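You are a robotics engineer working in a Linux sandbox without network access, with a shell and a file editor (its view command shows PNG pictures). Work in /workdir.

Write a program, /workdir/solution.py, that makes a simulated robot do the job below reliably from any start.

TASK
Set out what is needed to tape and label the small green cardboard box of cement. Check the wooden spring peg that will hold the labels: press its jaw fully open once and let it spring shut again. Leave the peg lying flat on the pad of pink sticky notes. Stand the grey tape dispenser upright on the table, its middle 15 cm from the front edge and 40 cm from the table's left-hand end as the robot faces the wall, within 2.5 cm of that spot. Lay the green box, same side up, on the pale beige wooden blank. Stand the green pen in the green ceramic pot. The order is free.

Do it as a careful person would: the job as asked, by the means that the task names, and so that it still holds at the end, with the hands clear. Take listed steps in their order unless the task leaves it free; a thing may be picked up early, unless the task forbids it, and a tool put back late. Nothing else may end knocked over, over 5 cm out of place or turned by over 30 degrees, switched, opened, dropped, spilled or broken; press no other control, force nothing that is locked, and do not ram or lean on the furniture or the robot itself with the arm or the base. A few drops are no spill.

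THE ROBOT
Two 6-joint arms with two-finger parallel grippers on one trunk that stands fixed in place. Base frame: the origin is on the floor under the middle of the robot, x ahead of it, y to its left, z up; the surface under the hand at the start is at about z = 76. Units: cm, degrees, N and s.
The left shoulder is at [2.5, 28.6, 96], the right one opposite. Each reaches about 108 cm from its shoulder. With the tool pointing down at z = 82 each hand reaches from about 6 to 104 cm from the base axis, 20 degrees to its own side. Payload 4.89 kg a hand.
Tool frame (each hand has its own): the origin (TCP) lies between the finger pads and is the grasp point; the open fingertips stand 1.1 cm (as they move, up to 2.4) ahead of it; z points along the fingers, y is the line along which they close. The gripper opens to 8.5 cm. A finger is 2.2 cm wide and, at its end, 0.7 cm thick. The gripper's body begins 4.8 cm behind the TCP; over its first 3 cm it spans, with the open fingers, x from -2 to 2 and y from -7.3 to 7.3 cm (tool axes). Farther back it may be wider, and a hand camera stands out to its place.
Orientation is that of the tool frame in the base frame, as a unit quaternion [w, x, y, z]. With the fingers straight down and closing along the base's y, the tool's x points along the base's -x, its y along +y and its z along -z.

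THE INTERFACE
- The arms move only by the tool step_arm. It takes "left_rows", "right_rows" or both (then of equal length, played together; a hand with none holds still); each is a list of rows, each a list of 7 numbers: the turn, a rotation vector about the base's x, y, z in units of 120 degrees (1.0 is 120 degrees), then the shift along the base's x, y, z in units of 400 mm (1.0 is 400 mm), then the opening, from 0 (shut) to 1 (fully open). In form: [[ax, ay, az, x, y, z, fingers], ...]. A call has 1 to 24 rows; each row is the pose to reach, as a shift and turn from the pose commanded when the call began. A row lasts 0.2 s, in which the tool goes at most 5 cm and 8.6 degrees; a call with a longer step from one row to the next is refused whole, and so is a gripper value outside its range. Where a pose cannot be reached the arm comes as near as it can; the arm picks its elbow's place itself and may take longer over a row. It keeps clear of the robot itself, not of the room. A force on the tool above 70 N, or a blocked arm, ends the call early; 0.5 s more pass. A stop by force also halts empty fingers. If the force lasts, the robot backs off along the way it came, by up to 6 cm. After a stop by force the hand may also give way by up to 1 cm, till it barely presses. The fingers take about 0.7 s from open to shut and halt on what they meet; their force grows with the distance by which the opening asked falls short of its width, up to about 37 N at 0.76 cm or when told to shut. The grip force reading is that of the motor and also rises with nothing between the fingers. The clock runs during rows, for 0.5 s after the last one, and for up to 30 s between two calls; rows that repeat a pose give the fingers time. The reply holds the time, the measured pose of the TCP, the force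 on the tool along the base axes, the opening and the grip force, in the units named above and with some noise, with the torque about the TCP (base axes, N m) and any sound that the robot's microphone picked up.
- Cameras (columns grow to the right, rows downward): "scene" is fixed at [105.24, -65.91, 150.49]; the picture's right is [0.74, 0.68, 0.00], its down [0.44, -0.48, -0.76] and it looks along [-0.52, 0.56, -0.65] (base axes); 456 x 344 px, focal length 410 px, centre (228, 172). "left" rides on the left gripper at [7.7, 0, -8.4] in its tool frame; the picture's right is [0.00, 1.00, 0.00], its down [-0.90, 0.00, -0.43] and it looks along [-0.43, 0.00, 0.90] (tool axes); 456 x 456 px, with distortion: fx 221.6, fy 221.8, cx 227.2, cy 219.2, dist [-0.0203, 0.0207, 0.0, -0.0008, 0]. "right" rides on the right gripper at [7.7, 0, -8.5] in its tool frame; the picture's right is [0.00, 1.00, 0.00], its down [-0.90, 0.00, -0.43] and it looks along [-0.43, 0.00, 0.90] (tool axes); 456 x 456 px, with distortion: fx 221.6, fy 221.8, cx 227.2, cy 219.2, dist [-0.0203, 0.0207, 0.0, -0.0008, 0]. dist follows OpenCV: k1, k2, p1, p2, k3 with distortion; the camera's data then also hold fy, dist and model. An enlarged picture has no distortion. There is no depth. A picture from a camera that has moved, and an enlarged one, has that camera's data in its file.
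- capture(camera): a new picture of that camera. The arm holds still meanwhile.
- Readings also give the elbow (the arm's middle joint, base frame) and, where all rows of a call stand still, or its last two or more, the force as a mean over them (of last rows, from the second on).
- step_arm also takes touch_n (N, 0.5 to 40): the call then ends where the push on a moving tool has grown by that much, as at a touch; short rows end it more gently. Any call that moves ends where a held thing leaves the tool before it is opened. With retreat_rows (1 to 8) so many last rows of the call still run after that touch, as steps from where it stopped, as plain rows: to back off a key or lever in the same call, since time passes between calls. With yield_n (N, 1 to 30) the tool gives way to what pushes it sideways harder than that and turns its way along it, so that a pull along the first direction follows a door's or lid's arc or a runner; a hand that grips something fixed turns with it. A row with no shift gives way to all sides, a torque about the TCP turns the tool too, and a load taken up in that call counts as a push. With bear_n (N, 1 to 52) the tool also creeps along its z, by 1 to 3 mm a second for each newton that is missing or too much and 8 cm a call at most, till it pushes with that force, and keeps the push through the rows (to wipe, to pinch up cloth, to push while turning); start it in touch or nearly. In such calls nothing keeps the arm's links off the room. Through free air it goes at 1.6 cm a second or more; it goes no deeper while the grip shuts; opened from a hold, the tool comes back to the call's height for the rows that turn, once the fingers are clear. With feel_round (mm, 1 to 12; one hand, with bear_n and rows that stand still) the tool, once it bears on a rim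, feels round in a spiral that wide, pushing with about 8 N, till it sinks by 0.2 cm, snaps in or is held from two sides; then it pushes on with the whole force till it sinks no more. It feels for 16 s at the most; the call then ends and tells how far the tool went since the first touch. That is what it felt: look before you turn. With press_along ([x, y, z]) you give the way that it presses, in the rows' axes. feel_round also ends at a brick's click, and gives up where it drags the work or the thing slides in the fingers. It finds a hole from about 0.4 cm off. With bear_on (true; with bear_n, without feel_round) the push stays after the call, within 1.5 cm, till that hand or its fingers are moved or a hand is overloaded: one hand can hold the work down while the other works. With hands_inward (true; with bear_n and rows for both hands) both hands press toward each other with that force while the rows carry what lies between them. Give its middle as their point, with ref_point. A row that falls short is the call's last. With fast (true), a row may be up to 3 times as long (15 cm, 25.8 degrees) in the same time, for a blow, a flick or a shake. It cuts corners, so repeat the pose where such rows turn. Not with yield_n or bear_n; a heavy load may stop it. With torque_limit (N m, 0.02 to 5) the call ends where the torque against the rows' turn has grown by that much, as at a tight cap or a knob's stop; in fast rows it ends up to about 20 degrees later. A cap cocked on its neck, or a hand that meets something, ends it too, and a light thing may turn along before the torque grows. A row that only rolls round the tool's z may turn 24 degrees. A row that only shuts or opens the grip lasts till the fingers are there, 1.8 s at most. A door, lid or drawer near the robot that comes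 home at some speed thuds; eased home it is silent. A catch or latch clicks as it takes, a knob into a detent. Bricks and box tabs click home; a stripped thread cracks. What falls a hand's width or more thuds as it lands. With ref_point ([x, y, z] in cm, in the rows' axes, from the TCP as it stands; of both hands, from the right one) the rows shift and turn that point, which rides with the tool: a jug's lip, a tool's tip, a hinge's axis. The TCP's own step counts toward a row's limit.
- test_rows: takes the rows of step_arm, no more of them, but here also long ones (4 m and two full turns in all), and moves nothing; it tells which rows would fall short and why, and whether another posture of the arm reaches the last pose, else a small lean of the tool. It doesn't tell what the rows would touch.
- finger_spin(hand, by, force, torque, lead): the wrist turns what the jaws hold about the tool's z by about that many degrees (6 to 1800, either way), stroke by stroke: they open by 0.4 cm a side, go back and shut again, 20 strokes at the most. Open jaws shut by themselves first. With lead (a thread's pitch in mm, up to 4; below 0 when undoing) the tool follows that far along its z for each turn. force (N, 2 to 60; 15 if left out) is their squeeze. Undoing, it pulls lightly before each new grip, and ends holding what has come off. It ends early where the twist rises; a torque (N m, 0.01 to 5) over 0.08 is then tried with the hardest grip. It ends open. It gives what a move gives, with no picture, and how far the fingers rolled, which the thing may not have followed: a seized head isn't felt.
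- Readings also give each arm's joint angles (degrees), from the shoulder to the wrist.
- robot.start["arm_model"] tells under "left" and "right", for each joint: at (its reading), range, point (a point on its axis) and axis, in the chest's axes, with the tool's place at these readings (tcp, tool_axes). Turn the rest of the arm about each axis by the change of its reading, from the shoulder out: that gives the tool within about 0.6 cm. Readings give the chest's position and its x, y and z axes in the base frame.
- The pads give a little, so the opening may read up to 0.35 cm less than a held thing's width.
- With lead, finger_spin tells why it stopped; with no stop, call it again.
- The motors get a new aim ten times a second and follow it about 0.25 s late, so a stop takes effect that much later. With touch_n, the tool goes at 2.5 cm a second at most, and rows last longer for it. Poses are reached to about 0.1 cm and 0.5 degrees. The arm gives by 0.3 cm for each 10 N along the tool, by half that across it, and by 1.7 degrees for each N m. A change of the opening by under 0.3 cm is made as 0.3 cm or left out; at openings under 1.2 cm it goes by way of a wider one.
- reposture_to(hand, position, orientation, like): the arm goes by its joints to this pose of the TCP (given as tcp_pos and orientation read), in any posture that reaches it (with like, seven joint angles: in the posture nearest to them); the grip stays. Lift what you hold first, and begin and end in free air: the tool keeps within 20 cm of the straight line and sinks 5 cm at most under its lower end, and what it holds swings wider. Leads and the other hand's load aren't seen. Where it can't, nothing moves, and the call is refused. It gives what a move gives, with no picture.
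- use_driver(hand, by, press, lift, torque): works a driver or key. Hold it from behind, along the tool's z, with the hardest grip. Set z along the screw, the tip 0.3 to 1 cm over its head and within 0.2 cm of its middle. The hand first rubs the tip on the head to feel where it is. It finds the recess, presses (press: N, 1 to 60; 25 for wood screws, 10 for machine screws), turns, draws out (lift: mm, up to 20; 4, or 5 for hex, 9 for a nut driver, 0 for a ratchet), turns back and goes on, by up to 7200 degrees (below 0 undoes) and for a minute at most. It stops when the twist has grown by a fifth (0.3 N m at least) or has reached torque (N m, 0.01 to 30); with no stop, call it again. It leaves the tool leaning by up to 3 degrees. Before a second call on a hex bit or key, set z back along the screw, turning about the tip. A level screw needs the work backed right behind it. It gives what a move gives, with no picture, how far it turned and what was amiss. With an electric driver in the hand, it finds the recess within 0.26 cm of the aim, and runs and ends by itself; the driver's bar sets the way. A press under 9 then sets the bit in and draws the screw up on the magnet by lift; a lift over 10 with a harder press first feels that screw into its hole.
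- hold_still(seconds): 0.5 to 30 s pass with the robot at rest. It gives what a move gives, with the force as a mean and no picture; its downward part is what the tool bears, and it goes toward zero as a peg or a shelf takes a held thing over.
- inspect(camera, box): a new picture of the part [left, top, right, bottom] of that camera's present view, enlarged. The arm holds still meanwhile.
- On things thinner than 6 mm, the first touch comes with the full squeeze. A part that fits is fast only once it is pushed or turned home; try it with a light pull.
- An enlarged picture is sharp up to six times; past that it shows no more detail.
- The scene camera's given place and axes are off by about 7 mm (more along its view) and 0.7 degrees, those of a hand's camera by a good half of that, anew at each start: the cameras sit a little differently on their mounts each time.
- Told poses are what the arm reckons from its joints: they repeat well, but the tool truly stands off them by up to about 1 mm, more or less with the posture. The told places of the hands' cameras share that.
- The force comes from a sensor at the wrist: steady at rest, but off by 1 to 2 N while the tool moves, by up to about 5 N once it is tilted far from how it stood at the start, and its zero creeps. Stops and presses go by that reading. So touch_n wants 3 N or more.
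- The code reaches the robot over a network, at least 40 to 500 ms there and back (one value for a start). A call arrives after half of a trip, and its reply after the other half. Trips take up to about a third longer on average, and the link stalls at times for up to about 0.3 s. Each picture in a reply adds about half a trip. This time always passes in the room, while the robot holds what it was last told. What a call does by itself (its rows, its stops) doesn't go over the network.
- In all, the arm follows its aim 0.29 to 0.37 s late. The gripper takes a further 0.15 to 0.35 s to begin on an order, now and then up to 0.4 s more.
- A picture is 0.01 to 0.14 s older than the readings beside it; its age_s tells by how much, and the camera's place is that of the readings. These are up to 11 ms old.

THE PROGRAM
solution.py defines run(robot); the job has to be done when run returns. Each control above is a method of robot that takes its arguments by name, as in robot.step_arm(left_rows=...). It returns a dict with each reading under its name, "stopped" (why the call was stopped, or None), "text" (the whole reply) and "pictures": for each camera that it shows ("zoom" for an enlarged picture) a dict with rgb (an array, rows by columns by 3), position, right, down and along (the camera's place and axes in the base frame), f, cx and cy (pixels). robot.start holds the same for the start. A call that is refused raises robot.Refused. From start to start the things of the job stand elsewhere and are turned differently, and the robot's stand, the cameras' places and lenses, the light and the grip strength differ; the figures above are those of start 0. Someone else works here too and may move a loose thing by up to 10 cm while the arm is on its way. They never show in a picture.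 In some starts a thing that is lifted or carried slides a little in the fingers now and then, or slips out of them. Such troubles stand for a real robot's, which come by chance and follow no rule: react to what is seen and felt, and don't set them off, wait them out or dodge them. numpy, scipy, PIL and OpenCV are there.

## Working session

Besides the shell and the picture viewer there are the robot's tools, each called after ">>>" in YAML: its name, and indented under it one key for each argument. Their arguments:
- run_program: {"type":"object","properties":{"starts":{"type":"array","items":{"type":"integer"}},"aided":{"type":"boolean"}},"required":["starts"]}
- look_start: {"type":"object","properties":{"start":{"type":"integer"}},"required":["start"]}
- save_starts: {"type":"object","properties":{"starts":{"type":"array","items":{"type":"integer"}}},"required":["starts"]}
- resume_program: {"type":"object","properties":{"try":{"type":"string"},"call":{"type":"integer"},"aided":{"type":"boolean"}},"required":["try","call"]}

Start 0 reads:
clock: 0.0
left_tcp_pos: [53.85, 15.67, 113.06]
left_orientation: [0.0, 0.0, 1.0, 0.0]
left_contact_force: [0.0, 0.0, 0.0]
left_moment: [0.0, 0.0, 0.0]
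left_grip_width: 8.53
left_gripper_force: 0.1
left_joint angles: [14.6, 5.1, 0.0, 86.5, 91.6, 90.0, 14.6]
left_elbow: [9.5, 40.4, 138.3]
right_tcp_pos: [61.36, -27.72, 112.35]
right_orientation: [0.0, 0.0, 1.0, 0.0]
right_contact_force: [0.0, 0.0, 0.0]
right_moment: [0.0, 0.0, 0.0]
right_grip_width: 8.53
right_gripper_force: 0.0
right_joint angles: [0.9, 8.7, 0.0, 83.5, 92.1, 90.0, 1.0]
right_elbow: [12.41, -41.21, 138.0]
chest position: [-0.0, -0.0, 96.0]
chest axes: [[1.0, -0.0002, 0.0], [0.0002, 1.0, 0.0], [0.0, 0.0, 1.0]]
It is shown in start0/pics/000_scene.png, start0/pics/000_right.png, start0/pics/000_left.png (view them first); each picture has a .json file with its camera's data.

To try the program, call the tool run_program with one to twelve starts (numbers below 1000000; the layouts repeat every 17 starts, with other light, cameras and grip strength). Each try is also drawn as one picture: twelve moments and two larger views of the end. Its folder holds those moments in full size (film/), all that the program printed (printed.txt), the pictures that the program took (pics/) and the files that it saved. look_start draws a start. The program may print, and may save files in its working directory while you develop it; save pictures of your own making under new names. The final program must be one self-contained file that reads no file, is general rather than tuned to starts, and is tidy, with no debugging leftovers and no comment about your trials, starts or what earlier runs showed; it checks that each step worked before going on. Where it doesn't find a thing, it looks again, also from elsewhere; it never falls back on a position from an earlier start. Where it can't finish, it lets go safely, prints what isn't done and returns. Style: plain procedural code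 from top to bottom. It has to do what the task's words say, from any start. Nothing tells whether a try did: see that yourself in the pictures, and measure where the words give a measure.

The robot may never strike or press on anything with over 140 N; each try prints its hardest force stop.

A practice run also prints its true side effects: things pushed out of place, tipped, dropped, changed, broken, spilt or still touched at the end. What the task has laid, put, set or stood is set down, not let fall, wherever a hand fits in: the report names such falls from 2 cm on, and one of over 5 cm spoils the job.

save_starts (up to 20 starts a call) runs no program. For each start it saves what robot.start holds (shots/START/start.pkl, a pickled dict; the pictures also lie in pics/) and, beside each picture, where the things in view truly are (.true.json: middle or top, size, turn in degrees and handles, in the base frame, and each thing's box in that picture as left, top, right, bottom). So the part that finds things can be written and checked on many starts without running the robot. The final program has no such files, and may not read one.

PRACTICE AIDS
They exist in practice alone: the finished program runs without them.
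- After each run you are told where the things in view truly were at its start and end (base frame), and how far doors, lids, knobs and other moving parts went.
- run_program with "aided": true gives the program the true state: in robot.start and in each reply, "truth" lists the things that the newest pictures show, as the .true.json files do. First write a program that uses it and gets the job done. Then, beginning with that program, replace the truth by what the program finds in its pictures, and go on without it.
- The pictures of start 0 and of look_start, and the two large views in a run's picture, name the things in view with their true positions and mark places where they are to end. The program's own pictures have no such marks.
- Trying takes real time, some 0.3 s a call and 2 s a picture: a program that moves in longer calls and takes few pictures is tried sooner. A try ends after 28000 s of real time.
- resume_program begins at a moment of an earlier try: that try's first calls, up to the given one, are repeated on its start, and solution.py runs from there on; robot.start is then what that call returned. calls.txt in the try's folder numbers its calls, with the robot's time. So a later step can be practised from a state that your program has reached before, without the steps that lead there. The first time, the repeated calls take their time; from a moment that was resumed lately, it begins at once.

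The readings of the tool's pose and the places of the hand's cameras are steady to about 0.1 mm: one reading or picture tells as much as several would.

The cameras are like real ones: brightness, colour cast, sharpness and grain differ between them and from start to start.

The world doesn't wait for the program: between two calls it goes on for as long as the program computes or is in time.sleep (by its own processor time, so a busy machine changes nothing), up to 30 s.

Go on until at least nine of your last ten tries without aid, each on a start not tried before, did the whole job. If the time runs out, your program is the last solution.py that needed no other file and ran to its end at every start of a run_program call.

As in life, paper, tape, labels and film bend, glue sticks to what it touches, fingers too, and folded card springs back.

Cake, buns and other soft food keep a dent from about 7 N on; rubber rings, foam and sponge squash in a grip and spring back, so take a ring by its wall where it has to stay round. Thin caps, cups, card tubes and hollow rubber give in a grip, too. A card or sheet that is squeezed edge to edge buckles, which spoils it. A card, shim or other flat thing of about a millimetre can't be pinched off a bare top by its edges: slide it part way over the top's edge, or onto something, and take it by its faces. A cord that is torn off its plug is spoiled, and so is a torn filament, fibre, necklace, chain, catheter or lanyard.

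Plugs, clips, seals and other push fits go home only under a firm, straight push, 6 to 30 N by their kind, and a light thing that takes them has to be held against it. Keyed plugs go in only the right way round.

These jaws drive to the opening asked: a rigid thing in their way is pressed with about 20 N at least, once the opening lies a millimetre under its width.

```bash
cd /workdir; ls -laR . | head -50; for f in start0/pics/*.json; do echo $f; cat $f; echo; done; nproc; free -g; python3 -c "import cv2, scipy, numpy, sys; print(cv2.__version__, scipy.__version__, numpy.__version__, sys.version)"
```

```text
.:
total 16
drwxr-xr-x  4 agent agent 4096 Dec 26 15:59 .
drwxr-xr-x 22 root  root  4096 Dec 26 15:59 ..
drwxr-xr-x  2 agent agent 4096 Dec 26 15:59 pics
drwxr-xr-x  3 agent agent 4096 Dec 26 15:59 start0

./pics:
total 8
drwxr-xr-x 2 agent agent 4096 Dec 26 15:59 .
drwxr-xr-x 4 agent agent 4096 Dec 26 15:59 ..

./start0:
total 12
drwxr-xr-x 3 agent agent 4096 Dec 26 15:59 .
drwxr-xr-x 4 agent agent 4096 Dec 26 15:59 ..
drwxr-xr-x 2 agent agent 4096 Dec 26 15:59 pics

./start0/pics:
total 828
drwxr-xr-x 2 agent agent   4096 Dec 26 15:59 .
drwxr-xr-x 3 agent agent   4096 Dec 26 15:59 ..
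-rw-r--r-- 1 agent agent    269 Jan  1  1970 000_left.json
-rw-r--r-- 1 agent agent 284359 Jan  1  1970 000_left.png
-rw-r--r-- 1 agent agent    270 Jan  1  1970 000_right.json
-rw-r--r-- 1 agent agent 266305 Jan  1  1970 000_right.png
-rw-r--r-- 1 agent agent    197 Jan  1  1970 000_scene.json
-rw-r--r-- 1 agent agent 268443 Jan  1  1970 000_scene.png
start0/pics/000_left.json
{"position": [46.06, 15.53, 121.55], "right": [0.0009, 1.0, 0.0007], "down": [0.9023, -0.0011, 0.4309], "along": [0.4309, 0.0003, -0.9023], "f": 221.6, "cx": 227.2, "cy": 219.2, "fy": 221.8, "dist": [-0.0203, 0.0207, 0.0, -0.0008, 0], "model": "radial", "age_s": 0.034}
start0/pics/000_right.json
{"position": [53.58, -27.58, 120.75], "right": [0.0014, 1.0, 0.0008], "down": [0.9025, -0.0017, 0.4307], "along": [0.4307, 0.0001, -0.9025], "f": 221.6, "cx": 227.2, "cy": 219.2, "fy": 221.8, "dist": [-0.0203, 0.0207, 0.0, -0.0008, 0], "model": "radial", "age_s": 0.026}
start0/pics/000_scene.json
{"position": [105.24, -65.91, 150.49], "right": [0.7365, 0.6764, 0.0], "down": [0.4371, -0.4759, -0.7632], "along": [-0.5162, 0.5621, -0.6462], "f": 409.5, "cx": 228.0, "cy": 172.0, "age_s": 0.013}
2
               total        used        free      shared  buff/cache   available
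Mem:               3           0           3           0           0           3
Swap:              0           0           0
4.12.0 1.16.1 2.3.5 3.13.15 (main, Aug  5 2026, 12:25:43) [GCC 15.3.0]
```

View /workdir/start0/pics/000_scene.png

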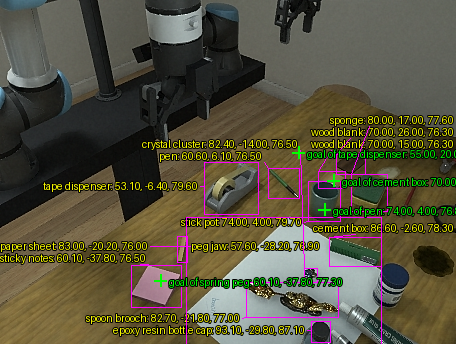

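View /workdir/start0/pics/000_left.png

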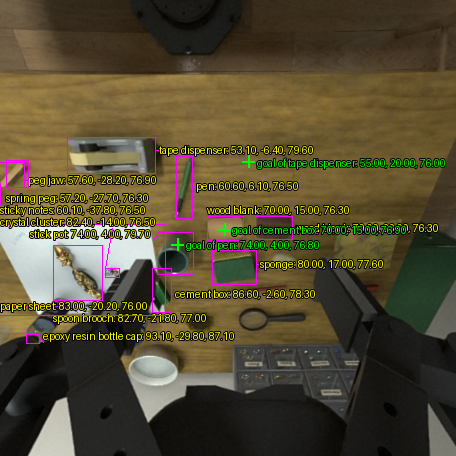

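View /workdir/start0/pics/000_right.png

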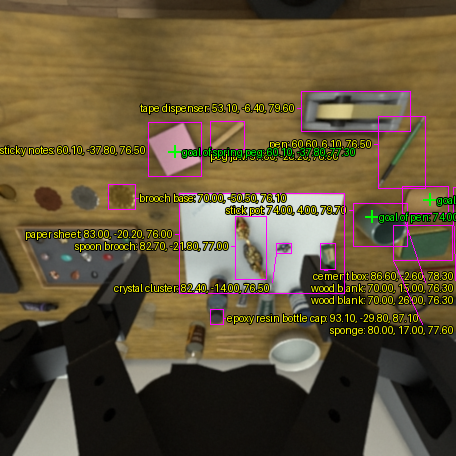

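>>> save_starts:
  starts: [0,1,2,3,4,5,6,7,8,9,10,11,12,13,14,15,16]

```text
shots/0: start.pkl, pics/000_scene.true.json, pics/000_right.true.json, pics/000_left.true.json
shots/1: start.pkl, pics/000_scene.true.json, pics/000_right.true.json, pics/000_left.true.json
shots/2: start.pkl, pics/000_scene.true.json, pics/000_right.true.json, pics/000_left.true.json
shots/3: start.pkl, pics/000_scene.true.json, pics/000_right.true.json, pics/000_left.true.json
shots/4: start.pkl, pics/000_scene.true.json, pics/000_right.true.json, pics/000_left.true.json
shots/5: start.pkl, pics/000_scene.true.json, pics/000_right.true.json, pics/000_left.true.json
shots/6: start.pkl, pics/000_scene.true.json, pics/000_right.true.json, pics/000_left.true.json
shots/7: start.pkl, pics/000_scene.true.json, pics/000_right.true.json, pics/000_left.true.json
shots/8: start.pkl, pics/000_scene.true.json, pics/000_right.true.json, pics/000_left.true.json
shots/9: start.pkl, pics/000_scene.true.json, pics/000_right.true.json, pics/000_left.true.json
shots/10: start.pkl, pics/000_scene.true.json, pics/000_right.true.json, pics/000_left.true.json
shots/11: start.pkl, pics/000_scene.true.json, pics/000_right.true.json, pics/000_left.true.json
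shots/12: start.pkl, pics/000_scene.true.json, pics/000_right.true.json, pics/000_left.true.json
shots/13: start.pkl, pics/000_scene.true.json, pics/000_right.true.json, pics/000_left.true.json
shots/14: start.pkl, pics/000_scene.true.json, pics/000_right.true.json, pics/000_left.true.json
shots/15: start.pkl, pics/000_scene.true.json, pics/000_right.true.json, pics/000_left.true.json
shots/16: start.pkl, pics/000_scene.true.json, pics/000_right.true.json, pics/000_left.true.json
```

```bash
cd /workdir; ls shots/0 shots/0/pics; cat shots/0/pics/000_scene.true.json; echo; cat shots/0/pics/000_left.true.json; echo;  python3 -c "
import pickle
d=pickle.load(open('shots/0/start.pkl','rb'))
for k,v in d.items():
    if k=='pictures':
        for c,p in v.items(): print(c,{a:(b.shape if a=='rgb' else b) for a,b in p.items()})
    else: print(k,repr(v))
"
```

```text
shots/0:
pics
start.pkl

shots/0/pics:
000_left.json
000_left.png
000_left.true.json
000_right.json
000_right.png
000_right.true.json
000_scene.json
000_scene.png
000_scene.true.json
{"time_s": 0.0, "things": [{"name": "peg jaw", "centre": [57.6, -28.2, 76.9], "moves": "turns", "axis": [-0.79, -0.61, 0.0], "pivot": [57.1, -27.6, 76.6], "now": -0.0, "shut_open": [0.0, 14.0], "box": [177, 236, 187, 262]}, {"name": "spring peg", "centre": [57.2, -27.7, 76.3], "size": [7.2, 1.0, 0.6], "yaw": -52.0, "tilt": 0, "foot_top_z": [76.0, 76.6]}, {"name": "sticky notes", "centre": [60.1, -37.8, 76.5], "size": [7.6, 7.6, 1.0], "yaw": -157.0, "tilt": 0, "foot_top_z": [76.0, 77.0], "box": [131, 265, 181, 307]}, {"name": "tape dispenser", "centre": [53.1, -6.4, 79.6], "size": [15.0, 5.8, 7.2], "yaw": -90.0, "tilt": 0, "foot_top_z": [76.0, 83.2], "box": [204, 162, 258, 214]}, {"name": "table front", "top": [53.0, -20.0, 76.0], "size":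 [152.0, 23.0], "yaw": -90.0}, {"name": "pen", "centre": [60.6, 6.1, 76.5], "size": [14.2, 1.2, 1.0], "yaw": -18.0, "tilt": 0, "foot_top_z": [76.0, 77.0], "box": [268, 168, 299, 198]}, {"name": "stick pot", "centre": [74.0, 4.0, 79.7], "size": [6.6, 6.6, 7.5], "yaw": -90.0, "tilt": 0, "foot_top_z": [76.0, 83.5], "box": [308, 181, 340, 221]}, {"name": "cement box", "centre": [86.6, -2.6, 78.3], "size": [10.4, 2.2, 4.6], "yaw": -162.0, "tilt": 0, "foot_top_z": [76.0, 80.6], "box": [329, 237, 381, 266]}, {"name": "wood blank", "centre": [70.0, 15.0, 76.3], "size": [8.0, 5.6, 0.6], "yaw": -87.0, "tilt": 0, "foot_top_z": [76.0, 76.6], "box": [318, 171, 345, 188]}, {"name": "epoxy resin bottle cap", "centre": [93.1, -29.8, 87.1], "size": [2.8, 2.8, 1.6], "yaw": -88.0, "tilt": 0, "foot_top_z": [86.3, 87.9], "box": [311, 321, 330, 342]}, {"name": "wood blank", "centre": [70.0, 26.0, 76.3], "size": [8.0, 5.6, 0.6], "yaw": -94.0, "tilt": 0, "foot_top_z": [76.0, 76.6], "box": [336, 154, 365, 174]}, {"name": "spoon brooch", "centre": [82.7, -21.8, 77.0], "size": [8.2, 17.5, 2.0], "yaw": -90.0, "tilt": 0, "foot_top_z": [76.0, 78.0], "box": [246, 282, 338, 317]}, {"name": "paper sheet", "centre": [83.0, -20.2, 76.0], "corners": [[97.0, -38.0, 76.0], [97.0, -2.5, 76.0], [69.1, -2.5, 76.0], [69.1, -38.0, 76.0]], "top_z": 76.0, "own_corners": [[69.1, -2.5, 76.0], [69.1, -38.0, 76.0], [97.0, -38.0, 76.0], [97.0, -2.5, 76.0]], "lies_open": 1.0, "box": [186, 217, 381, 344]}, {"name": "brooch base", "centre": [70.0, -50.5, 76.1], "size": [5.7, 5.7, 0.2], "yaw": -90.0, "tilt": 0, "foot_top_z": [76.0, 76.2]}, {"name": "crystal cluster", "centre": [82.4, -14.0, 76.5], "size": [3.6, 2.7, 0.9], "yaw": -90.0, "tilt": 0, "foot_top_z": [76.0, 77.0], "box": [304, 268, 317, 282]}, {"name": "sponge", "centre":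 [80.0, 17.0, 77.6], "corners": [[83.7, 13.1, 76.3], [82.2, 21.9, 76.3], [76.3, 20.9, 76.3], [77.8, 12.1, 77.7]], "top_z": 79.2, "box": [351, 174, 387, 211]}]}
{"time_s": 0.0, "things": [{"name": "peg jaw", "centre": [57.6, -28.2, 76.9], "moves": "turns", "axis": [-0.79, -0.61, 0.0], "pivot": [57.1, -27.6, 76.6], "now": -0.0, "shut_open": [0.0, 14.0], "box": [-1, 162, 24, 187]}, {"name": "spring peg", "centre": [57.2, -27.7, 76.3], "size": [7.2, 1.0, 0.6], "yaw": -52.0, "tilt": 0, "foot_top_z": [76.0, 76.6], "box": [6, 160, 28, 187]}, {"name": "sticky notes", "centre": [60.1, -37.8, 76.5], "size": [7.6, 7.6, 1.0], "yaw": -157.0, "tilt": 0, "foot_top_z": [76.0, 77.0], "box": [-12, 183, 0, 202]}, {"name": "tape dispenser", "centre": [53.1, -6.4, 79.6], "size": [15.0, 5.8, 7.2], "yaw": -90.0, "tilt": 0, "foot_top_z": [76.0, 83.2], "box": [67, 137, 155, 173]}, {"name": "table front", "top": [53.0, -20.0, 76.0], "size": [152.0, 23.0], "yaw": -90.0}, {"name": "pen", "centre": [60.6, 6.1, 76.5], "size": [14.2, 1.2, 1.0], "yaw": -18.0, "tilt": 0, "foot_top_z": [76.0, 77.0], "box": [176, 156, 192, 218]}, {"name": "stick pot", "centre": [74.0, 4.0, 79.7], "size": [6.6, 6.6, 7.5], "yaw": -90.0, "tilt": 0, "foot_top_z": [76.0, 83.5], "box": [157, 232, 193, 274]}, {"name": "cement box", "centre": [86.6, -2.6, 78.3], "size": [10.4, 2.2, 4.6], "yaw": -162.0, "tilt": 0, "foot_top_z": [76.0, 80.6], "box": [152, 268, 171, 312]}, {"name": "wood blank", "centre": [70.0, 15.0, 76.3], "size": [8.0, 5.6, 0.6], "yaw": -87.0, "tilt": 0, "foot_top_z": [76.0, 76.6], "box": [207, 216, 243, 240]}, {"name": "epoxy resin bottle cap", "centre": [93.1, -29.8, 87.1], "size": [2.8, 2.8, 1.6], "yaw": -88.0, "tilt": 0, "foot_top_z": [86.3, 87.9], "box": [26, 334, 39, 343]}, {"name": "wood blank", "centre":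 [70.0, 26.0, 76.3], "size": [8.0, 5.6, 0.6], "yaw": -94.0, "tilt": 0, "foot_top_z": [76.0, 76.6], "box": [255, 216, 292, 239]}, {"name": "spoon brooch", "centre": [82.7, -21.8, 77.0], "size": [8.2, 17.5, 2.0], "yaw": -90.0, "tilt": 0, "foot_top_z": [76.0, 78.0], "box": [53, 245, 102, 300]}, {"name": "paper sheet", "centre": [83.0, -20.2, 76.0], "corners": [[97.0, -38.0, 76.0], [97.0, -2.5, 76.0], [69.1, -2.5, 76.0], [69.1, -38.0, 76.0]], "top_z": 76.0, "own_corners": [[69.1, -2.5, 76.0], [69.1, -38.0, 76.0], [97.0, -38.0, 76.0], [97.0, -2.5, 76.0]], "lies_open": 1.0, "box": [-10, 224, 165, 315]}, {"name": "brooch base", "centre": [70.0, -50.5, 76.1], "size": [5.7, 5.7, 0.2], "yaw": -90.0, "tilt": 0, "foot_top_z": [76.0, 76.2]}, {"name": "crystal cluster", "centre": [82.4, -14.0, 76.5], "size": [3.6, 2.7, 0.9], "yaw": -90.0, "tilt": 0, "foot_top_z": [76.0, 77.0], "box": [105, 268, 119, 277]}, {"name": "sponge", "centre": [80.0, 17.0, 77.6], "corners": [[83.7, 13.1, 76.3], [82.2, 21.9, 76.3], [76.3, 20.9, 76.3], [77.8, 12.1, 77.7]], "top_z": 79.2, "box": [212, 250, 256, 284]}]}
stopped None
text 'clock: 0.0\nleft_tcp_pos: [53.85, 15.67, 113.06]\nleft_orientation: [0.0, 0.0, 1.0, 0.0]\nleft_contact_force: [0.0, 0.0, 0.0]\nleft_moment: [0.0, 0.0, 0.0]\nleft_grip_width: 8.53\nleft_gripper_force: 0.1\nleft_joint angles: [14.6, 5.1, 0.0, 86.5, 91.6, 90.0, 14.6]\nleft_elbow: [9.5, 40.4, 138.3]\nright_tcp_pos: [61.36, -27.72, 112.35]\nright_orientation: [0.0, 0.0, 1.0, 0.0]\nright_contact_force: [0.0, 0.0, 0.0]\nright_moment: [0.0, 0.0, 0.0]\nright_grip_width: 8.53\nright_gripper_force: 0.0\nright_joint angles: [0.9, 8.7, 0.0, 83.5, 92.1, 90.0, 1.0]\nright_elbow: [12.41, -41.21, 138.0]\nchest position: [-0.0, -0.0, 96.0]\nchest axes: [[1.0, -0.0002, 0.0], [0.0002, 1.0, 0.0], [0.0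, 0.0, 1.0]]'
clock 0.0
left_tcp_pos [53.85, 15.67, 113.06]
left_orientation [0.0, 0.0, 1.0, 0.0]
left_contact_force [0.0, 0.0, 0.0]
left_moment [0.0, 0.0, 0.0]
left_grip_width 8.53
left_gripper_force 0.1
left_joint angles [14.6, 5.1, 0.0, 86.5, 91.6, 90.0, 14.6]
left_elbow [9.5, 40.4, 138.3]
right_tcp_pos [61.36, -27.72, 112.35]
right_orientation [0.0, 0.0, 1.0, 0.0]
right_contact_force [0.0, 0.0, 0.0]
right_moment [0.0, 0.0, 0.0]
right_grip_width 8.53
right_gripper_force 0.0
right_joint angles [0.9, 8.7, 0.0, 83.5, 92.1, 90.0, 1.0]
right_elbow [12.41, -41.21, 138.0]
chest position [-0.0, -0.0, 96.0]
chest axes [[1.0, -0.0002, 0.0], [0.0002, 1.0, 0.0], [0.0, 0.0, 1.0]]
scene {'position': array([105.24, -65.91, 150.49]), 'right': array([0.7365, 0.6764, 0.    ]), 'down': array([ 0.4371, -0.4759, -0.7632]), 'along': array([-0.5162,  0.5621, -0.6462]), 'f': 409.5, 'cx': 228.0, 'cy': 172.0, 'age_s': 0.013, 'rgb': (344, 456, 3)}
right {'position': array([ 53.58, -27.58, 120.75]), 'right': array([1.4e-03, 1.0e+00, 8.0e-04]), 'down': array([ 0.9025, -0.0017,  0.4307]), 'along': array([ 4.307e-01,  1.000e-04, -9.025e-01]), 'f': 221.6, 'cx': 227.2, 'cy': 219.2, 'fy': 221.8, 'dist': array([-0.0203,  0.0207,  0.    , -0.0008,  0.    ]), 'model': 'radial', 'age_s': 0.026, 'rgb': (456, 456, 3)}
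left {'position': array([ 46.06,  15.53, 121.55]), 'right': array([9.e-04, 1.e+00, 7.e-04]), 'down': array([ 0.9023, -0.0011,  0.4309]), 'along': array([ 4.309e-01,  3.000e-04, -9.023e-01]), 'f': 221.6, 'cx': 227.2, 'cy': 219.2, 'fy': 221.8, 'dist': array([-0.0203,  0.0207,  0.    , -0.0008,  0.    ]), 'model': 'radial', 'age_s': 0.034, 'rgb': (456, 456, 3)}
arm_model {'left': {'at': [14.64, 5.06, 0.0, 86.5, 91.58, 90.0, 14.64], 'range': [[-170.0, 170.0], [-95.0, 112.0], [0.0, 0.0], [2.0, 164.0], [-66.0, 273.0], [-170.0, 170.0], [-175.0, 175.0]], 'point': [[6.0, 42.0, 0.0], [2.51, 28.65, 0.0], [2.51, 28.65, 0.0], [9.45, 40.38, 42.33], [47.36, 30.47, 41.27], [44.15, 18.19, 41.27], [53.83, 15.66, 31.27]], 'axis': [[0.0, 0.0, -1.0], [0.2527, 0.9675, 0.0], [0.0, 0.0, 0.0], [0.2527, 0.9675, 0.0], [-0.2527, -0.9675, 0.0], [0.9675, -0.2527, 0.0003], [-0.0003, 0.0001, 1.0]], 'slides': [False, False, False, False, False, False, False], 'tcp': [53.84, 15.66, 17.07], 'tool_axes': [[-1.0, 0.0, -0.0003], [0.0, 1.0, -0.0001], [0.0003, -0.0001, -1.0]]}, 'right': {'at': [0.92, 8.67, 0.0, 83.48, 92.14, 89.98, 0.96], 'range': [[-170.0, 170.0], [-95.0, 112.0], [0.0, 0.0], [2.0, 164.0], [-66.0, 273.0], [-170.0, 170.0], [-175.0, 175.0]], 'point': [[6.0, -42.0, 0.0], [5.78, -28.2, 0.0], [5.78, -28.2, 0.0], [12.39, -41.2, 42.01], [51.56, -40.57, 40.54], [51.36, -27.87, 40.54], [61.35, -27.7, 30.54]], 'axis': [[0.0, 0.0, 1.0], [-0.0161, 0.9999, 0.0], [0.0, 0.0, 0.0], [-0.0161, 0.9999, 0.0], [0.0161, -0.9999, 0.0], [-0.9999, -0.0161, 0.0002], [-0.0002, 0.0003, -1.0]], 'slides': [False, False, False, False, False, False, False], 'tcp': [61.35, -27.7, 16.34], 'tool_axes': [[-1.0, 0.0006, 0.0002], [0.0006, 1.0, 0.0003], [-0.0002, 0.0003, -1.0]]}}
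```

```bash
cd /workdir; mkdir -p dev out; cat > dev/tbl.py <<'E'
import json,glob,pickle
for s in range(17):
    T={}
    for f in glob.glob(f'shots/{s}/pics/*.true.json'):
        for t in json.load(open(f))['things']:
            T[(t['name'],tuple(t.get('centre',t.get('top'))))]=t
    d=pickle.load(open(f'shots/{s}/start.pkl','rb'))
    print('---',s,d['left_tcp_pos'],d['right_tcp_pos'],d['pictures']['scene']['position'],d['chest position'])
    for k in sorted(T):
        t=T[k]
        if k[0] in('spring peg','sticky notes','tape dispenser','table front','pen','stick pot','cement box','wood blank','sponge'):
            print('  ',k[0],k[1],t.get('size'),t.get('yaw'),t.get('tilt'))
E
python3 dev/tbl.py
python3 -c "
import pickle,numpy as np
from PIL import Image
for c in ['scene','left','right']:
    d=pickle.load(open('shots/0/start.pkl','rb'))
    im=Image.fromarray(d['pictures'][c]['rgb']); im.resize((im.width*2,im.height*2),Image.LANCZOS).save(f'out/s0_{c}.png')
"
```

```text
--- 0 [53.85, 15.67, 113.06] [61.36, -27.72, 112.35] [105.24 -65.91 150.49] [-0.0, -0.0, 96.0]
   cement box (86.6, -2.6, 78.3) [10.4, 2.2, 4.6] -162.0 0
   pen (60.6, 6.1, 76.5) [14.2, 1.2, 1.0] -18.0 0
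   sponge (80.0, 17.0, 77.6) None None None
   spring peg (57.2, -27.7, 76.3) [7.2, 1.0, 0.6] -52.0 0
   stick pot (74.0, 4.0, 79.7) [6.6, 6.6, 7.5] -90.0 0
   sticky notes (60.1, -37.8, 76.5) [7.6, 7.6, 1.0] -157.0 0
   table front (53.0, -20.0, 76.0) [152.0, 23.0] -90.0 None
   tape dispenser (53.1, -6.4, 79.6) [15.0, 5.8, 7.2] -90.0 0
   wood blank (70.0, 15.0, 76.3) [8.0, 5.6, 0.6] -87.0 0
   wood blank (70.0, 26.0, 76.3) [8.0, 5.6, 0.6] -94.0 0
--- 1 [58.93, 24.01, 107.96] [54.5, -13.05, 105.65] [ -6.24  62.73 140.86] [-0.01, -0.02, 95.99]
   cement box (77.0, -7.2, 78.3) [10.4, 2.2, 4.6] 7.0 0
   pen (54.3, 3.5, 76.5) [14.2, 1.2, 1.0] -100.0 0
   sponge (70.0, 17.0, 77.6) None None None
   spring peg (48.4, -17.9, 76.3) [7.2, 1.0, 0.6] 49.0 0
   stick pot (61.8, 6.5, 79.7) [6.6, 6.6, 7.5] -174.0 0
   sticky notes (36.2, -4.8, 76.5) [7.6, 7.6, 1.0] 57.0 0
   table front (43.0, -20.0, 76.0) [152.0, 23.0] -90.0 None
   tape dispenser (47.2, -1.2, 79.6) [15.0, 5.8, 7.2] -90.0 0
   wood blank (60.0, 26.0, 76.3) [8.0, 5.6, 0.6] -94.0 0
   wood blank (61.3, 36.3, 76.3) [8.0, 5.6, 0.6] -14.0 0
--- 2 [48.98, 36.95, 105.22] [46.79, -8.05, 113.51] [ 51.72 -71.6  144.59] [0.01, 0.01, 96.0]
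   cement box (85.6, 8.6, 78.3) [10.4, 2.2, 4.6] 23.0 0
   pen (62.0, 22.0, 76.5) [14.2, 1.2, 1.0] -90.0 0
   sponge (80.0, 32.0, 77.6) None None None
   spring peg (63.9, -30.1, 76.3) [7.2, 1.0, 0.6] 25.0 0
   stick pot (81.7, 17.8, 79.7) [6.6, 6.6, 7.5] -175.0 0
   sticky notes (50.5, -14.3, 76.5) [7.6, 7.6, 1.0] -128.0 0
   table front (53.0, -5.0, 76.0) [152.0, 23.0] -90.0 None
   tape dispenser (55.9, 10.8, 79.6) [15.0, 5.8, 7.2] -90.0 0
   wood blank (70.0, 41.0, 76.3) [8.0, 5.6, 0.6] -94.0 0
   wood blank (81.3, 41.8, 76.3) [8.0, 5.6, 0.6] 1.0 0
--- 3 [62.46, 39.84, 105.4] [58.91, -20.69, 112.54] [101.67 -36.73 172.39] [-0.0, 0.02, 96.01]
   cement box (87.3, 5.3, 78.3) [10.4, 2.2, 4.6] -107.0 0
   pen (62.4, 18.2, 76.5) [14.2, 1.2, 1.0] 168.0 0
   sponge (85.0, 27.0, 77.6) None None None
   spring peg (68.4, -6.1, 76.3) [7.2, 1.0, 0.6] 49.0 0
   stick pot (76.2, 14.0, 79.7) [6.6, 6.6, 7.5] -99.0 0
   sticky notes (50.8, -38.2, 76.5) [7.6, 7.6, 1.0] 167.0 0
   table front (58.0, -10.0, 76.0) [152.0, 23.0] -90.0 None
   tape dispenser (56.8, 7.3, 79.6) [15.0, 5.8, 7.2] -90.0 0
   wood blank (75.0, 25.0, 76.3) [8.0, 5.6, 0.6] -87.0 0
   wood blank (75.0, 36.0, 76.3) [8.0, 5.6, 0.6] -94.0 0
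--- 4 [53.53, 16.6, 111.15] [64.89, -33.82, 105.9] [ 89.88  47.71 152.79] [0.0, 0.01, 95.98]
   cement box (87.2, -2.8, 78.3) [10.4, 2.2, 4.6] -56.0 0
   pen (59.3, 4.2, 76.5) [14.2, 1.2, 1.0] -92.0 0
   spring peg (63.9, -37.6, 76.3) [7.2, 1.0, 0.6] -82.0 0
   stick pot (68.0, 2.9, 79.7) [6.6, 6.6, 7.5] 87.0 0
   sticky notes (47.7, -30.9, 76.5) [7.6, 7.6, 1.0] -153.0 0
   table front (53.0, -20.0, 76.0) [152.0, 23.0] -90.0 None
   tape dispenser (54.3, -11.5, 79.6) [15.0, 5.8, 7.2] -90.0 0
   wood blank (70.0, 15.0, 76.3) [8.0, 5.6, 0.6] -87.0 0
--- 5 [58.64, 20.74, 105.88] [52.43, -19.77, 108.52] [ 64.44 -82.5  144.98] [-0.01, 0.0, 96.01]
   cement box (84.6, 0.3, 78.3) [10.4, 2.2, 4.6] 87.0 0
   pen (59.6, 8.7, 76.5) [14.2, 1.2, 1.0] 180.0 0
   sponge (75.0, 22.0, 77.6) None None None
   spring peg (52.1, -44.9, 76.3) [7.2, 1.0, 0.6] -165.0 0
   stick pot (72.5, 7.9, 79.7) [6.6, 6.6, 7.5] 165.0 0
   sticky notes (38.9, -0.1, 76.5) [7.6, 7.6, 1.0] 39.0 0
   table front (48.0, -15.0, 76.0) [152.0, 23.0] -90.0 None
   tape dispenser (53.1, -6.6, 79.6) [15.0, 5.8, 7.2] -90.0 0
   wood blank (65.0, 20.0, 76.3) [8.0, 5.6, 0.6] -87.0 0
   wood blank (65.0, 31.0, 76.3) [8.0, 5.6, 0.6] -94.0 0
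--- 6 [48.82, 27.55, 113.85] [52.24, -20.41, 107.22] [ 87.63  98.57 159.42] [0.01, 0.01, 96.0]
   cement box (86.5, 1.4, 78.3) [10.4, 2.2, 4.6] -91.0 0
   pen (62.0, 17.0, 76.5) [14.2, 1.2, 1.0] -90.0 0
   spring peg (63.7, -20.7, 76.3) [7.2, 1.0, 0.6] -37.0 0
   stick pot (79.4, 15.5, 79.7) [6.6, 6.6, 7.5] 16.0 0
   sticky notes (63.7, -31.2, 76.5) [7.6, 7.6, 1.0] -162.0 0
   table front (53.0, -10.0, 76.0) [152.0, 23.0] -90.0 None
   tape dispenser (56.4, 4.9, 79.6) [15.0, 5.8, 7.2] -90.0 0
   wood blank (67.9, 18.7, 76.3) [8.0, 5.6, 0.6] 78.0 0
   wood blank (70.0, 36.0, 76.3) [8.0, 5.6, 0.6] -94.0 0
--- 7 [62.48, 16.73, 104.96] [54.14, -34.27, 110.92] [103.84 -66.93 146.37] [-0.01, 0.0, 96.01]
   cement box (65.1, -6.3, 78.3) [10.4, 2.2, 4.6] -118.0 0
   pen (49.7, 4.5, 76.5) [14.2, 1.2, 1.0] 156.0 0
   sponge (70.0, 17.0, 77.6) None None None
   spring peg (53.6, -39.2, 76.3) [7.2, 1.0, 0.6] 76.0 0
   stick pot (66.4, 3.6, 79.7) [6.6, 6.6, 7.5] 92.0 0
   sticky notes (35.1, -49.2, 76.5) [7.6, 7.6, 1.0] 85.0 0
   table front (43.0, -20.0, 76.0) [152.0, 23.0] -90.0 None
   tape dispenser (46.3, -11.3, 79.6) [15.0, 5.8, 7.2] -90.0 0
   wood blank (60.0, 26.0, 76.3) [8.0, 5.6, 0.6] -94.0 0
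   wood blank (70.2, 29.9, 76.3) [8.0, 5.6, 0.6] 115.0 0
--- 8 [64.84, 39.04, 109.7] [52.92, -18.51, 105.22] [ 89.24  57.31 167.09] [-0.01, -0.0, 95.99]
   cement box (79.6, 5.8, 78.3) [10.4, 2.2, 4.6] 38.0 0
   pen (65.1, 13.7, 76.5) [14.2, 1.2, 1.0] -161.0 0
   sponge (80.0, 27.0, 77.6) None None None
   spring peg (62.9, -22.9, 76.3) [7.2, 1.0, 0.6] 174.0 0
   stick pot (84.6, 15.8, 79.7) [6.6, 6.6, 7.5] 170.0 0
   sticky notes (61.7, -36.0, 76.5) [7.6, 7.6, 1.0] 180.0 0
   table front (53.0, -10.0, 76.0) [152.0, 23.0] -90.0 None
   tape dispenser (57.8, 1.1, 79.6) [15.0, 5.8, 7.2] -90.0 0
   wood blank (68.0, 45.9, 76.3) [8.0, 5.6, 0.6] -175.0 0
   wood blank (70.0, 36.0, 76.3) [8.0, 5.6, 0.6] -94.0 0
--- 9 [57.9, 23.67, 108.13] [51.61, -21.8, 110.32] [ 90.19  56.86 138.96] [0.0, -0.0, 96.01]
   cement box (76.8, -5.7, 78.3) [10.4, 2.2, 4.6] -17.0 0
   pen (62.0, 7.0, 76.5) [14.2, 1.2, 1.0] -90.0 0
   sponge (80.0, 17.0, 77.6) None None None
   spring peg (67.0, -32.6, 76.3) [7.2, 1.0, 0.6] 82.0 0
   stick pot (79.0, 3.3, 79.7) [6.6, 6.6, 7.5] -2.0 0
   sticky notes (57.7, -25.4, 76.5) [7.6, 7.6, 1.0] -160.0 0
   table front (53.0, -20.0, 76.0) [152.0, 23.0] -90.0 None
   tape dispenser (53.3, -5.3, 79.6) [15.0, 5.8, 7.2] -90.0 0
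   wood blank (69.2, 11.0, 76.3) [8.0, 5.6, 0.6] 161.0 0
   wood blank (70.0, 26.0, 76.3) [8.0, 5.6, 0.6] -94.0 0
--- 10 [49.06, 36.94, 110.13] [55.08, -10.4, 113.86] [ 80.85  49.79 170.23] [-0.01, -0.0, 95.99]
   cement box (76.0, 6.9, 78.3) [10.4, 2.2, 4.6] -19.0 0
   pen (47.9, 19.4, 76.5) [14.2, 1.2, 1.0] 173.0 0
   sponge (70.0, 27.0, 77.6) None None None
   spring peg (65.2, -31.6, 76.3) [7.2, 1.0, 0.6] -158.0 0
   stick pot (64.9, 15.9, 79.7) [6.6, 6.6, 7.5] 83.0 0
   sticky notes (45.6, -15.2, 76.5) [7.6, 7.6, 1.0] -119.0 0
   table front (43.0, -10.0, 76.0) [152.0, 23.0] -90.0 None
   tape dispenser (40.1, 1.9, 79.6) [15.0, 5.8, 7.2] -90.0 0
   wood blank (60.0, 36.0, 76.3) [8.0, 5.6, 0.6] -94.0 0
   wood blank (69.9, 40.4, 76.3) [8.0, 5.6, 0.6] -21.0 0
--- 11 [53.17, 17.8, 111.56] [50.32, -24.74, 104.74] [ 88.01  59.96 145.67] [0.0, -0.0, 96.01]
   cement box (76.7, 2.2, 78.3) [10.4, 2.2, 4.6] -27.0 0
   pen (43.5, 14.4, 76.5) [14.2, 1.2, 1.0] 5.0 0
   sponge (65.0, 22.0, 77.6) None None None
   spring peg (52.7, -39.2, 76.3) [7.2, 1.0, 0.6] 36.0 0
   stick pot (59.0, 9.0, 79.7) [6.6, 6.6, 7.5] -90.0 0
   sticky notes (38.8, -39.8, 76.5) [7.6, 7.6, 1.0] 116.0 0
   table front (38.0, -15.0, 76.0) [152.0, 23.0] -90.0 None
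   tape dispenser (41.1, 1.5, 79.6) [15.0, 5.8, 7.2] -90.0 0
   wood blank (66.9, 7.9, 76.3) [8.0, 5.6, 0.6] -89.0 0
--- 12 [53.12, 17.93, 113.27] [52.64, -28.71, 109.71] [101.65 -53.73 136.79] [-0.01, -0.0, 95.99]
   cement box (76.2, -8.3, 78.3) [10.4, 2.2, 4.6] -159.0 0
   pen (52.0, 7.0, 76.5) [14.2, 1.2, 1.0] -90.0 0
   sponge (70.0, 17.0, 77.6) None None None
   spring peg (54.8, -17.9, 76.3) [7.2, 1.0, 0.6] 159.0 0
   stick pot (71.0, 3.7, 79.7) [6.6, 6.6, 7.5] -135.0 0
   sticky notes (40.9, -25.0, 76.5) [7.6, 7.6, 1.0] -157.0 0
   table front (43.0, -20.0, 76.0) [152.0, 23.0] -90.0 None
   tape dispenser (45.2, -3.7, 79.6) [15.0, 5.8, 7.2] -90.0 0
   wood blank (58.1, 14.7, 76.3) [8.0, 5.6, 0.6] -173.0 0
   wood blank (60.0, 26.0, 76.3) [8.0, 5.6, 0.6] -94.0 0
--- 13 [56.35, 30.86, 115.02] [61.8, -27.07, 109.61] [112.9   58.02 193.34] [0.01, -0.01, 96.02]
   cement box (86.8, -9.2, 78.3) [10.4, 2.2, 4.6] -83.0 0
   pen (62.0, 7.0, 76.5) [14.2, 1.2, 1.0] -90.0 0
   spring peg (58.6, -18.7, 76.3) [7.2, 1.0, 0.6] -168.0 0
   stick pot (76.4, 5.0, 79.7) [6.6, 6.6, 7.5] -174.0 0
   sticky notes (62.5, -37.0, 76.5) [7.6, 7.6, 1.0] -73.0 0
   table front (53.0, -20.0, 76.0) [152.0, 23.0] -90.0 None
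   tape dispenser (56.7, -3.1, 79.6) [15.0, 5.8, 7.2] -90.0 0
   wood blank (63.6, 36.2, 76.3) [8.0, 5.6, 0.6] 155.0 0
   wood blank (70.0, 26.0, 76.3) [8.0, 5.6, 0.6] -94.0 0
--- 14 [61.43, 31.5, 111.96] [50.96, -23.29, 113.42] [ 79.1  -55.49 158.3 ] [0.01, 0.01, 96.0]
   cement box (81.9, 2.5, 78.3) [10.4, 2.2, 4.6] 84.0 0
   pen (57.0, 12.0, 76.5) [14.2, 1.2, 1.0] -90.0 0
   sponge (75.0, 22.0, 77.6) None None None
   spring peg (61.8, -21.2, 76.3) [7.2, 1.0, 0.6] 81.0 0
   stick pot (71.7, 7.3, 79.7) [6.6, 6.6, 7.5] -136.0 0
   sticky notes (57.5, -31.5, 76.5) [7.6, 7.6, 1.0] -58.0 0
   table front (48.0, -15.0, 76.0) [152.0, 23.0] -90.0 None
   tape dispenser (54.8, -4.5, 79.6) [15.0, 5.8, 7.2] -90.0 0
   wood blank (63.0, 20.7, 76.3) [8.0, 5.6, 0.6] 111.0 0
   wood blank (65.0, 31.0, 76.3) [8.0, 5.6, 0.6] -94.0 0
--- 15 [64.13, 26.8, 108.18] [65.49, -36.44, 109.19] [ -3.91 120.74 184.4 ] [0.02, -0.01, 95.99]
   cement box (69.6, -5.9, 78.3) [10.4, 2.2, 4.6] -159.0 0
   pen (46.8, 1.2, 76.5) [14.2, 1.2, 1.0] 169.0 0
   sponge (70.0, 17.0, 77.6) None None None
   spring peg (53.4, -24.7, 76.3) [7.2, 1.0, 0.6] 144.0 0
   stick pot (67.8, 2.5, 79.7) [6.6, 6.6, 7.5] 2.0 0
   sticky notes (35.3, -27.6, 76.5) [7.6, 7.6, 1.0] -160.0 0
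   table front (43.0, -20.0, 76.0) [152.0, 23.0] -90.0 None
   tape dispenser (39.4, -11.3, 79.6) [15.0, 5.8, 7.2] -90.0 0
   wood blank (58.2, 13.2, 76.3) [8.0, 5.6, 0.6] -98.0 0
   wood blank (60.0, 26.0, 76.3) [8.0, 5.6, 0.6] -94.0 0
--- 16 [57.32, 43.06, 111.01] [53.36, -17.25, 105.42] [ 95.05  32.26 161.74] [-0.0, 0.01, 95.99]
   cement box (62.2, 6.2, 78.3) [10.4, 2.2, 4.6] 25.0 0
   pen (50.8, 13.9, 76.5) [14.2, 1.2, 1.0] 94.0 0
   spring peg (54.1, -15.5, 76.3) [7.2, 1.0, 0.6] 83.0 0
   stick pot (67.4, 15.4, 79.7) [6.6, 6.6, 7.5] 91.0 0
   sticky notes (44.3, -18.9, 76.5) [7.6, 7.6, 1.0] 179.0 0
   table front (43.0, -10.0, 76.0) [152.0, 23.0] -90.0 None
   tape dispenser (44.3, 8.1, 79.6) [15.0, 5.8, 7.2] -90.0 0
   wood blank (60.0, 25.0, 76.3) [8.0, 5.6, 0.6] -87.0 0
   wood blank (60.0, 36.0, 76.3) [8.0, 5.6, 0.6] -94.0 0
```

View /workdir/out/s0_scene.png

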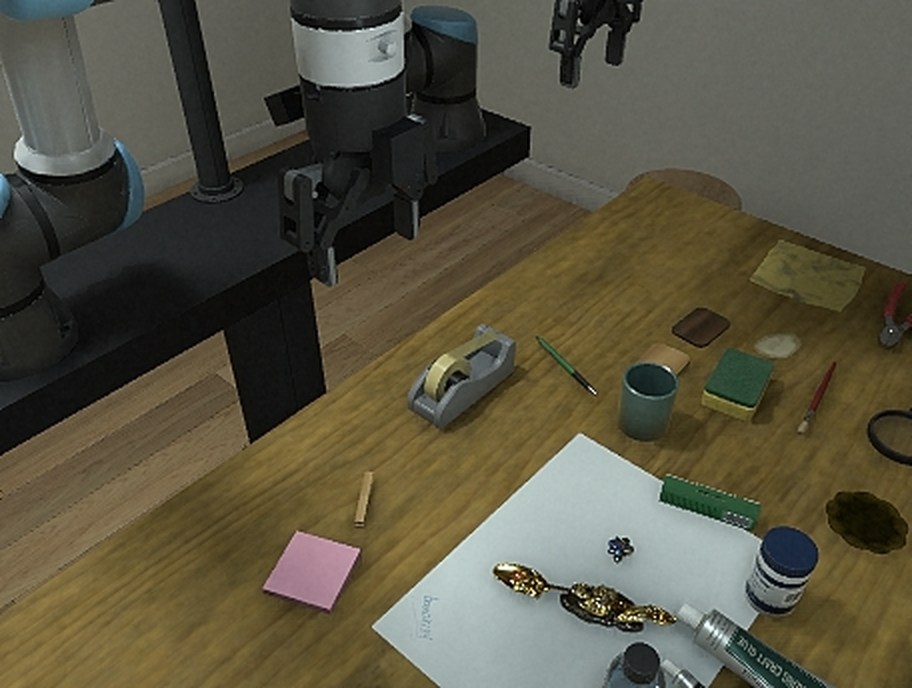

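View /workdir/out/s0_left.png

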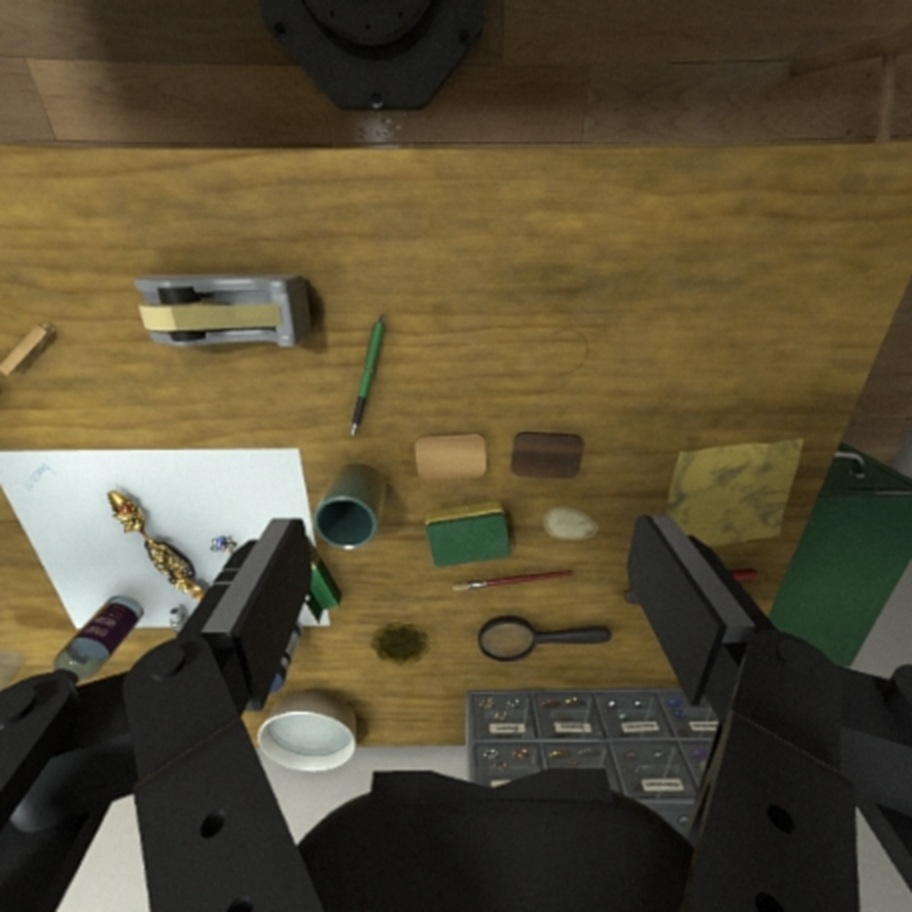

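View /workdir/out/s0_right.png

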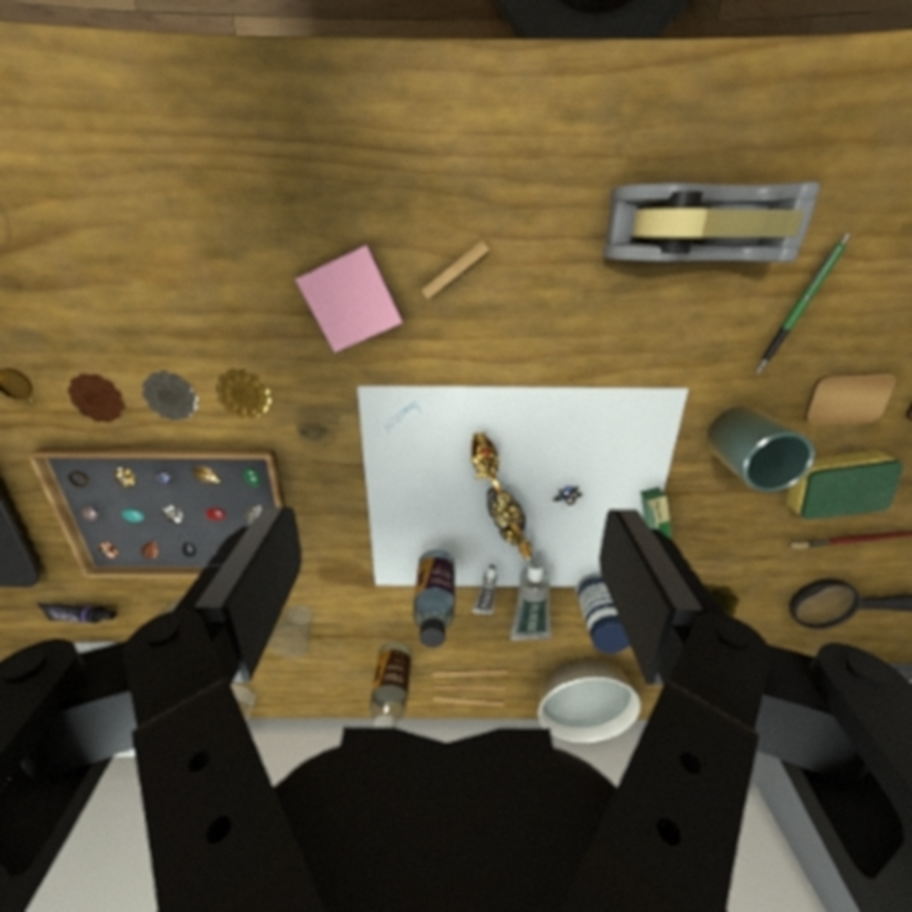

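```bash
cd /workdir; python3 -c "
import pickle,numpy as np
from PIL import Image, ImageDraw
for c in ['scene','left','right']:
  for part,rng in enumerate([range(0,9),range(9,17)]):
    ims=[pickle.load(open(f'shots/{s}/start.pkl','rb'))['pictures'][c]['rgb'] for s in rng]
    h,w=ims[0].shape[:2]
    M=Image.new('RGB',(w*3,h*3))
    for i,(s,a) in enumerate(zip(rng,ims)):
        im=Image.fromarray(a); ImageDraw.Draw(im).text((3,3),str(s),fill=(255,255,0)); M.paste(im,((i%3)*w,(i//3)*h))
    M.save(f'out/m_{c}{part}.png')
"
```

```text
(no output)
```

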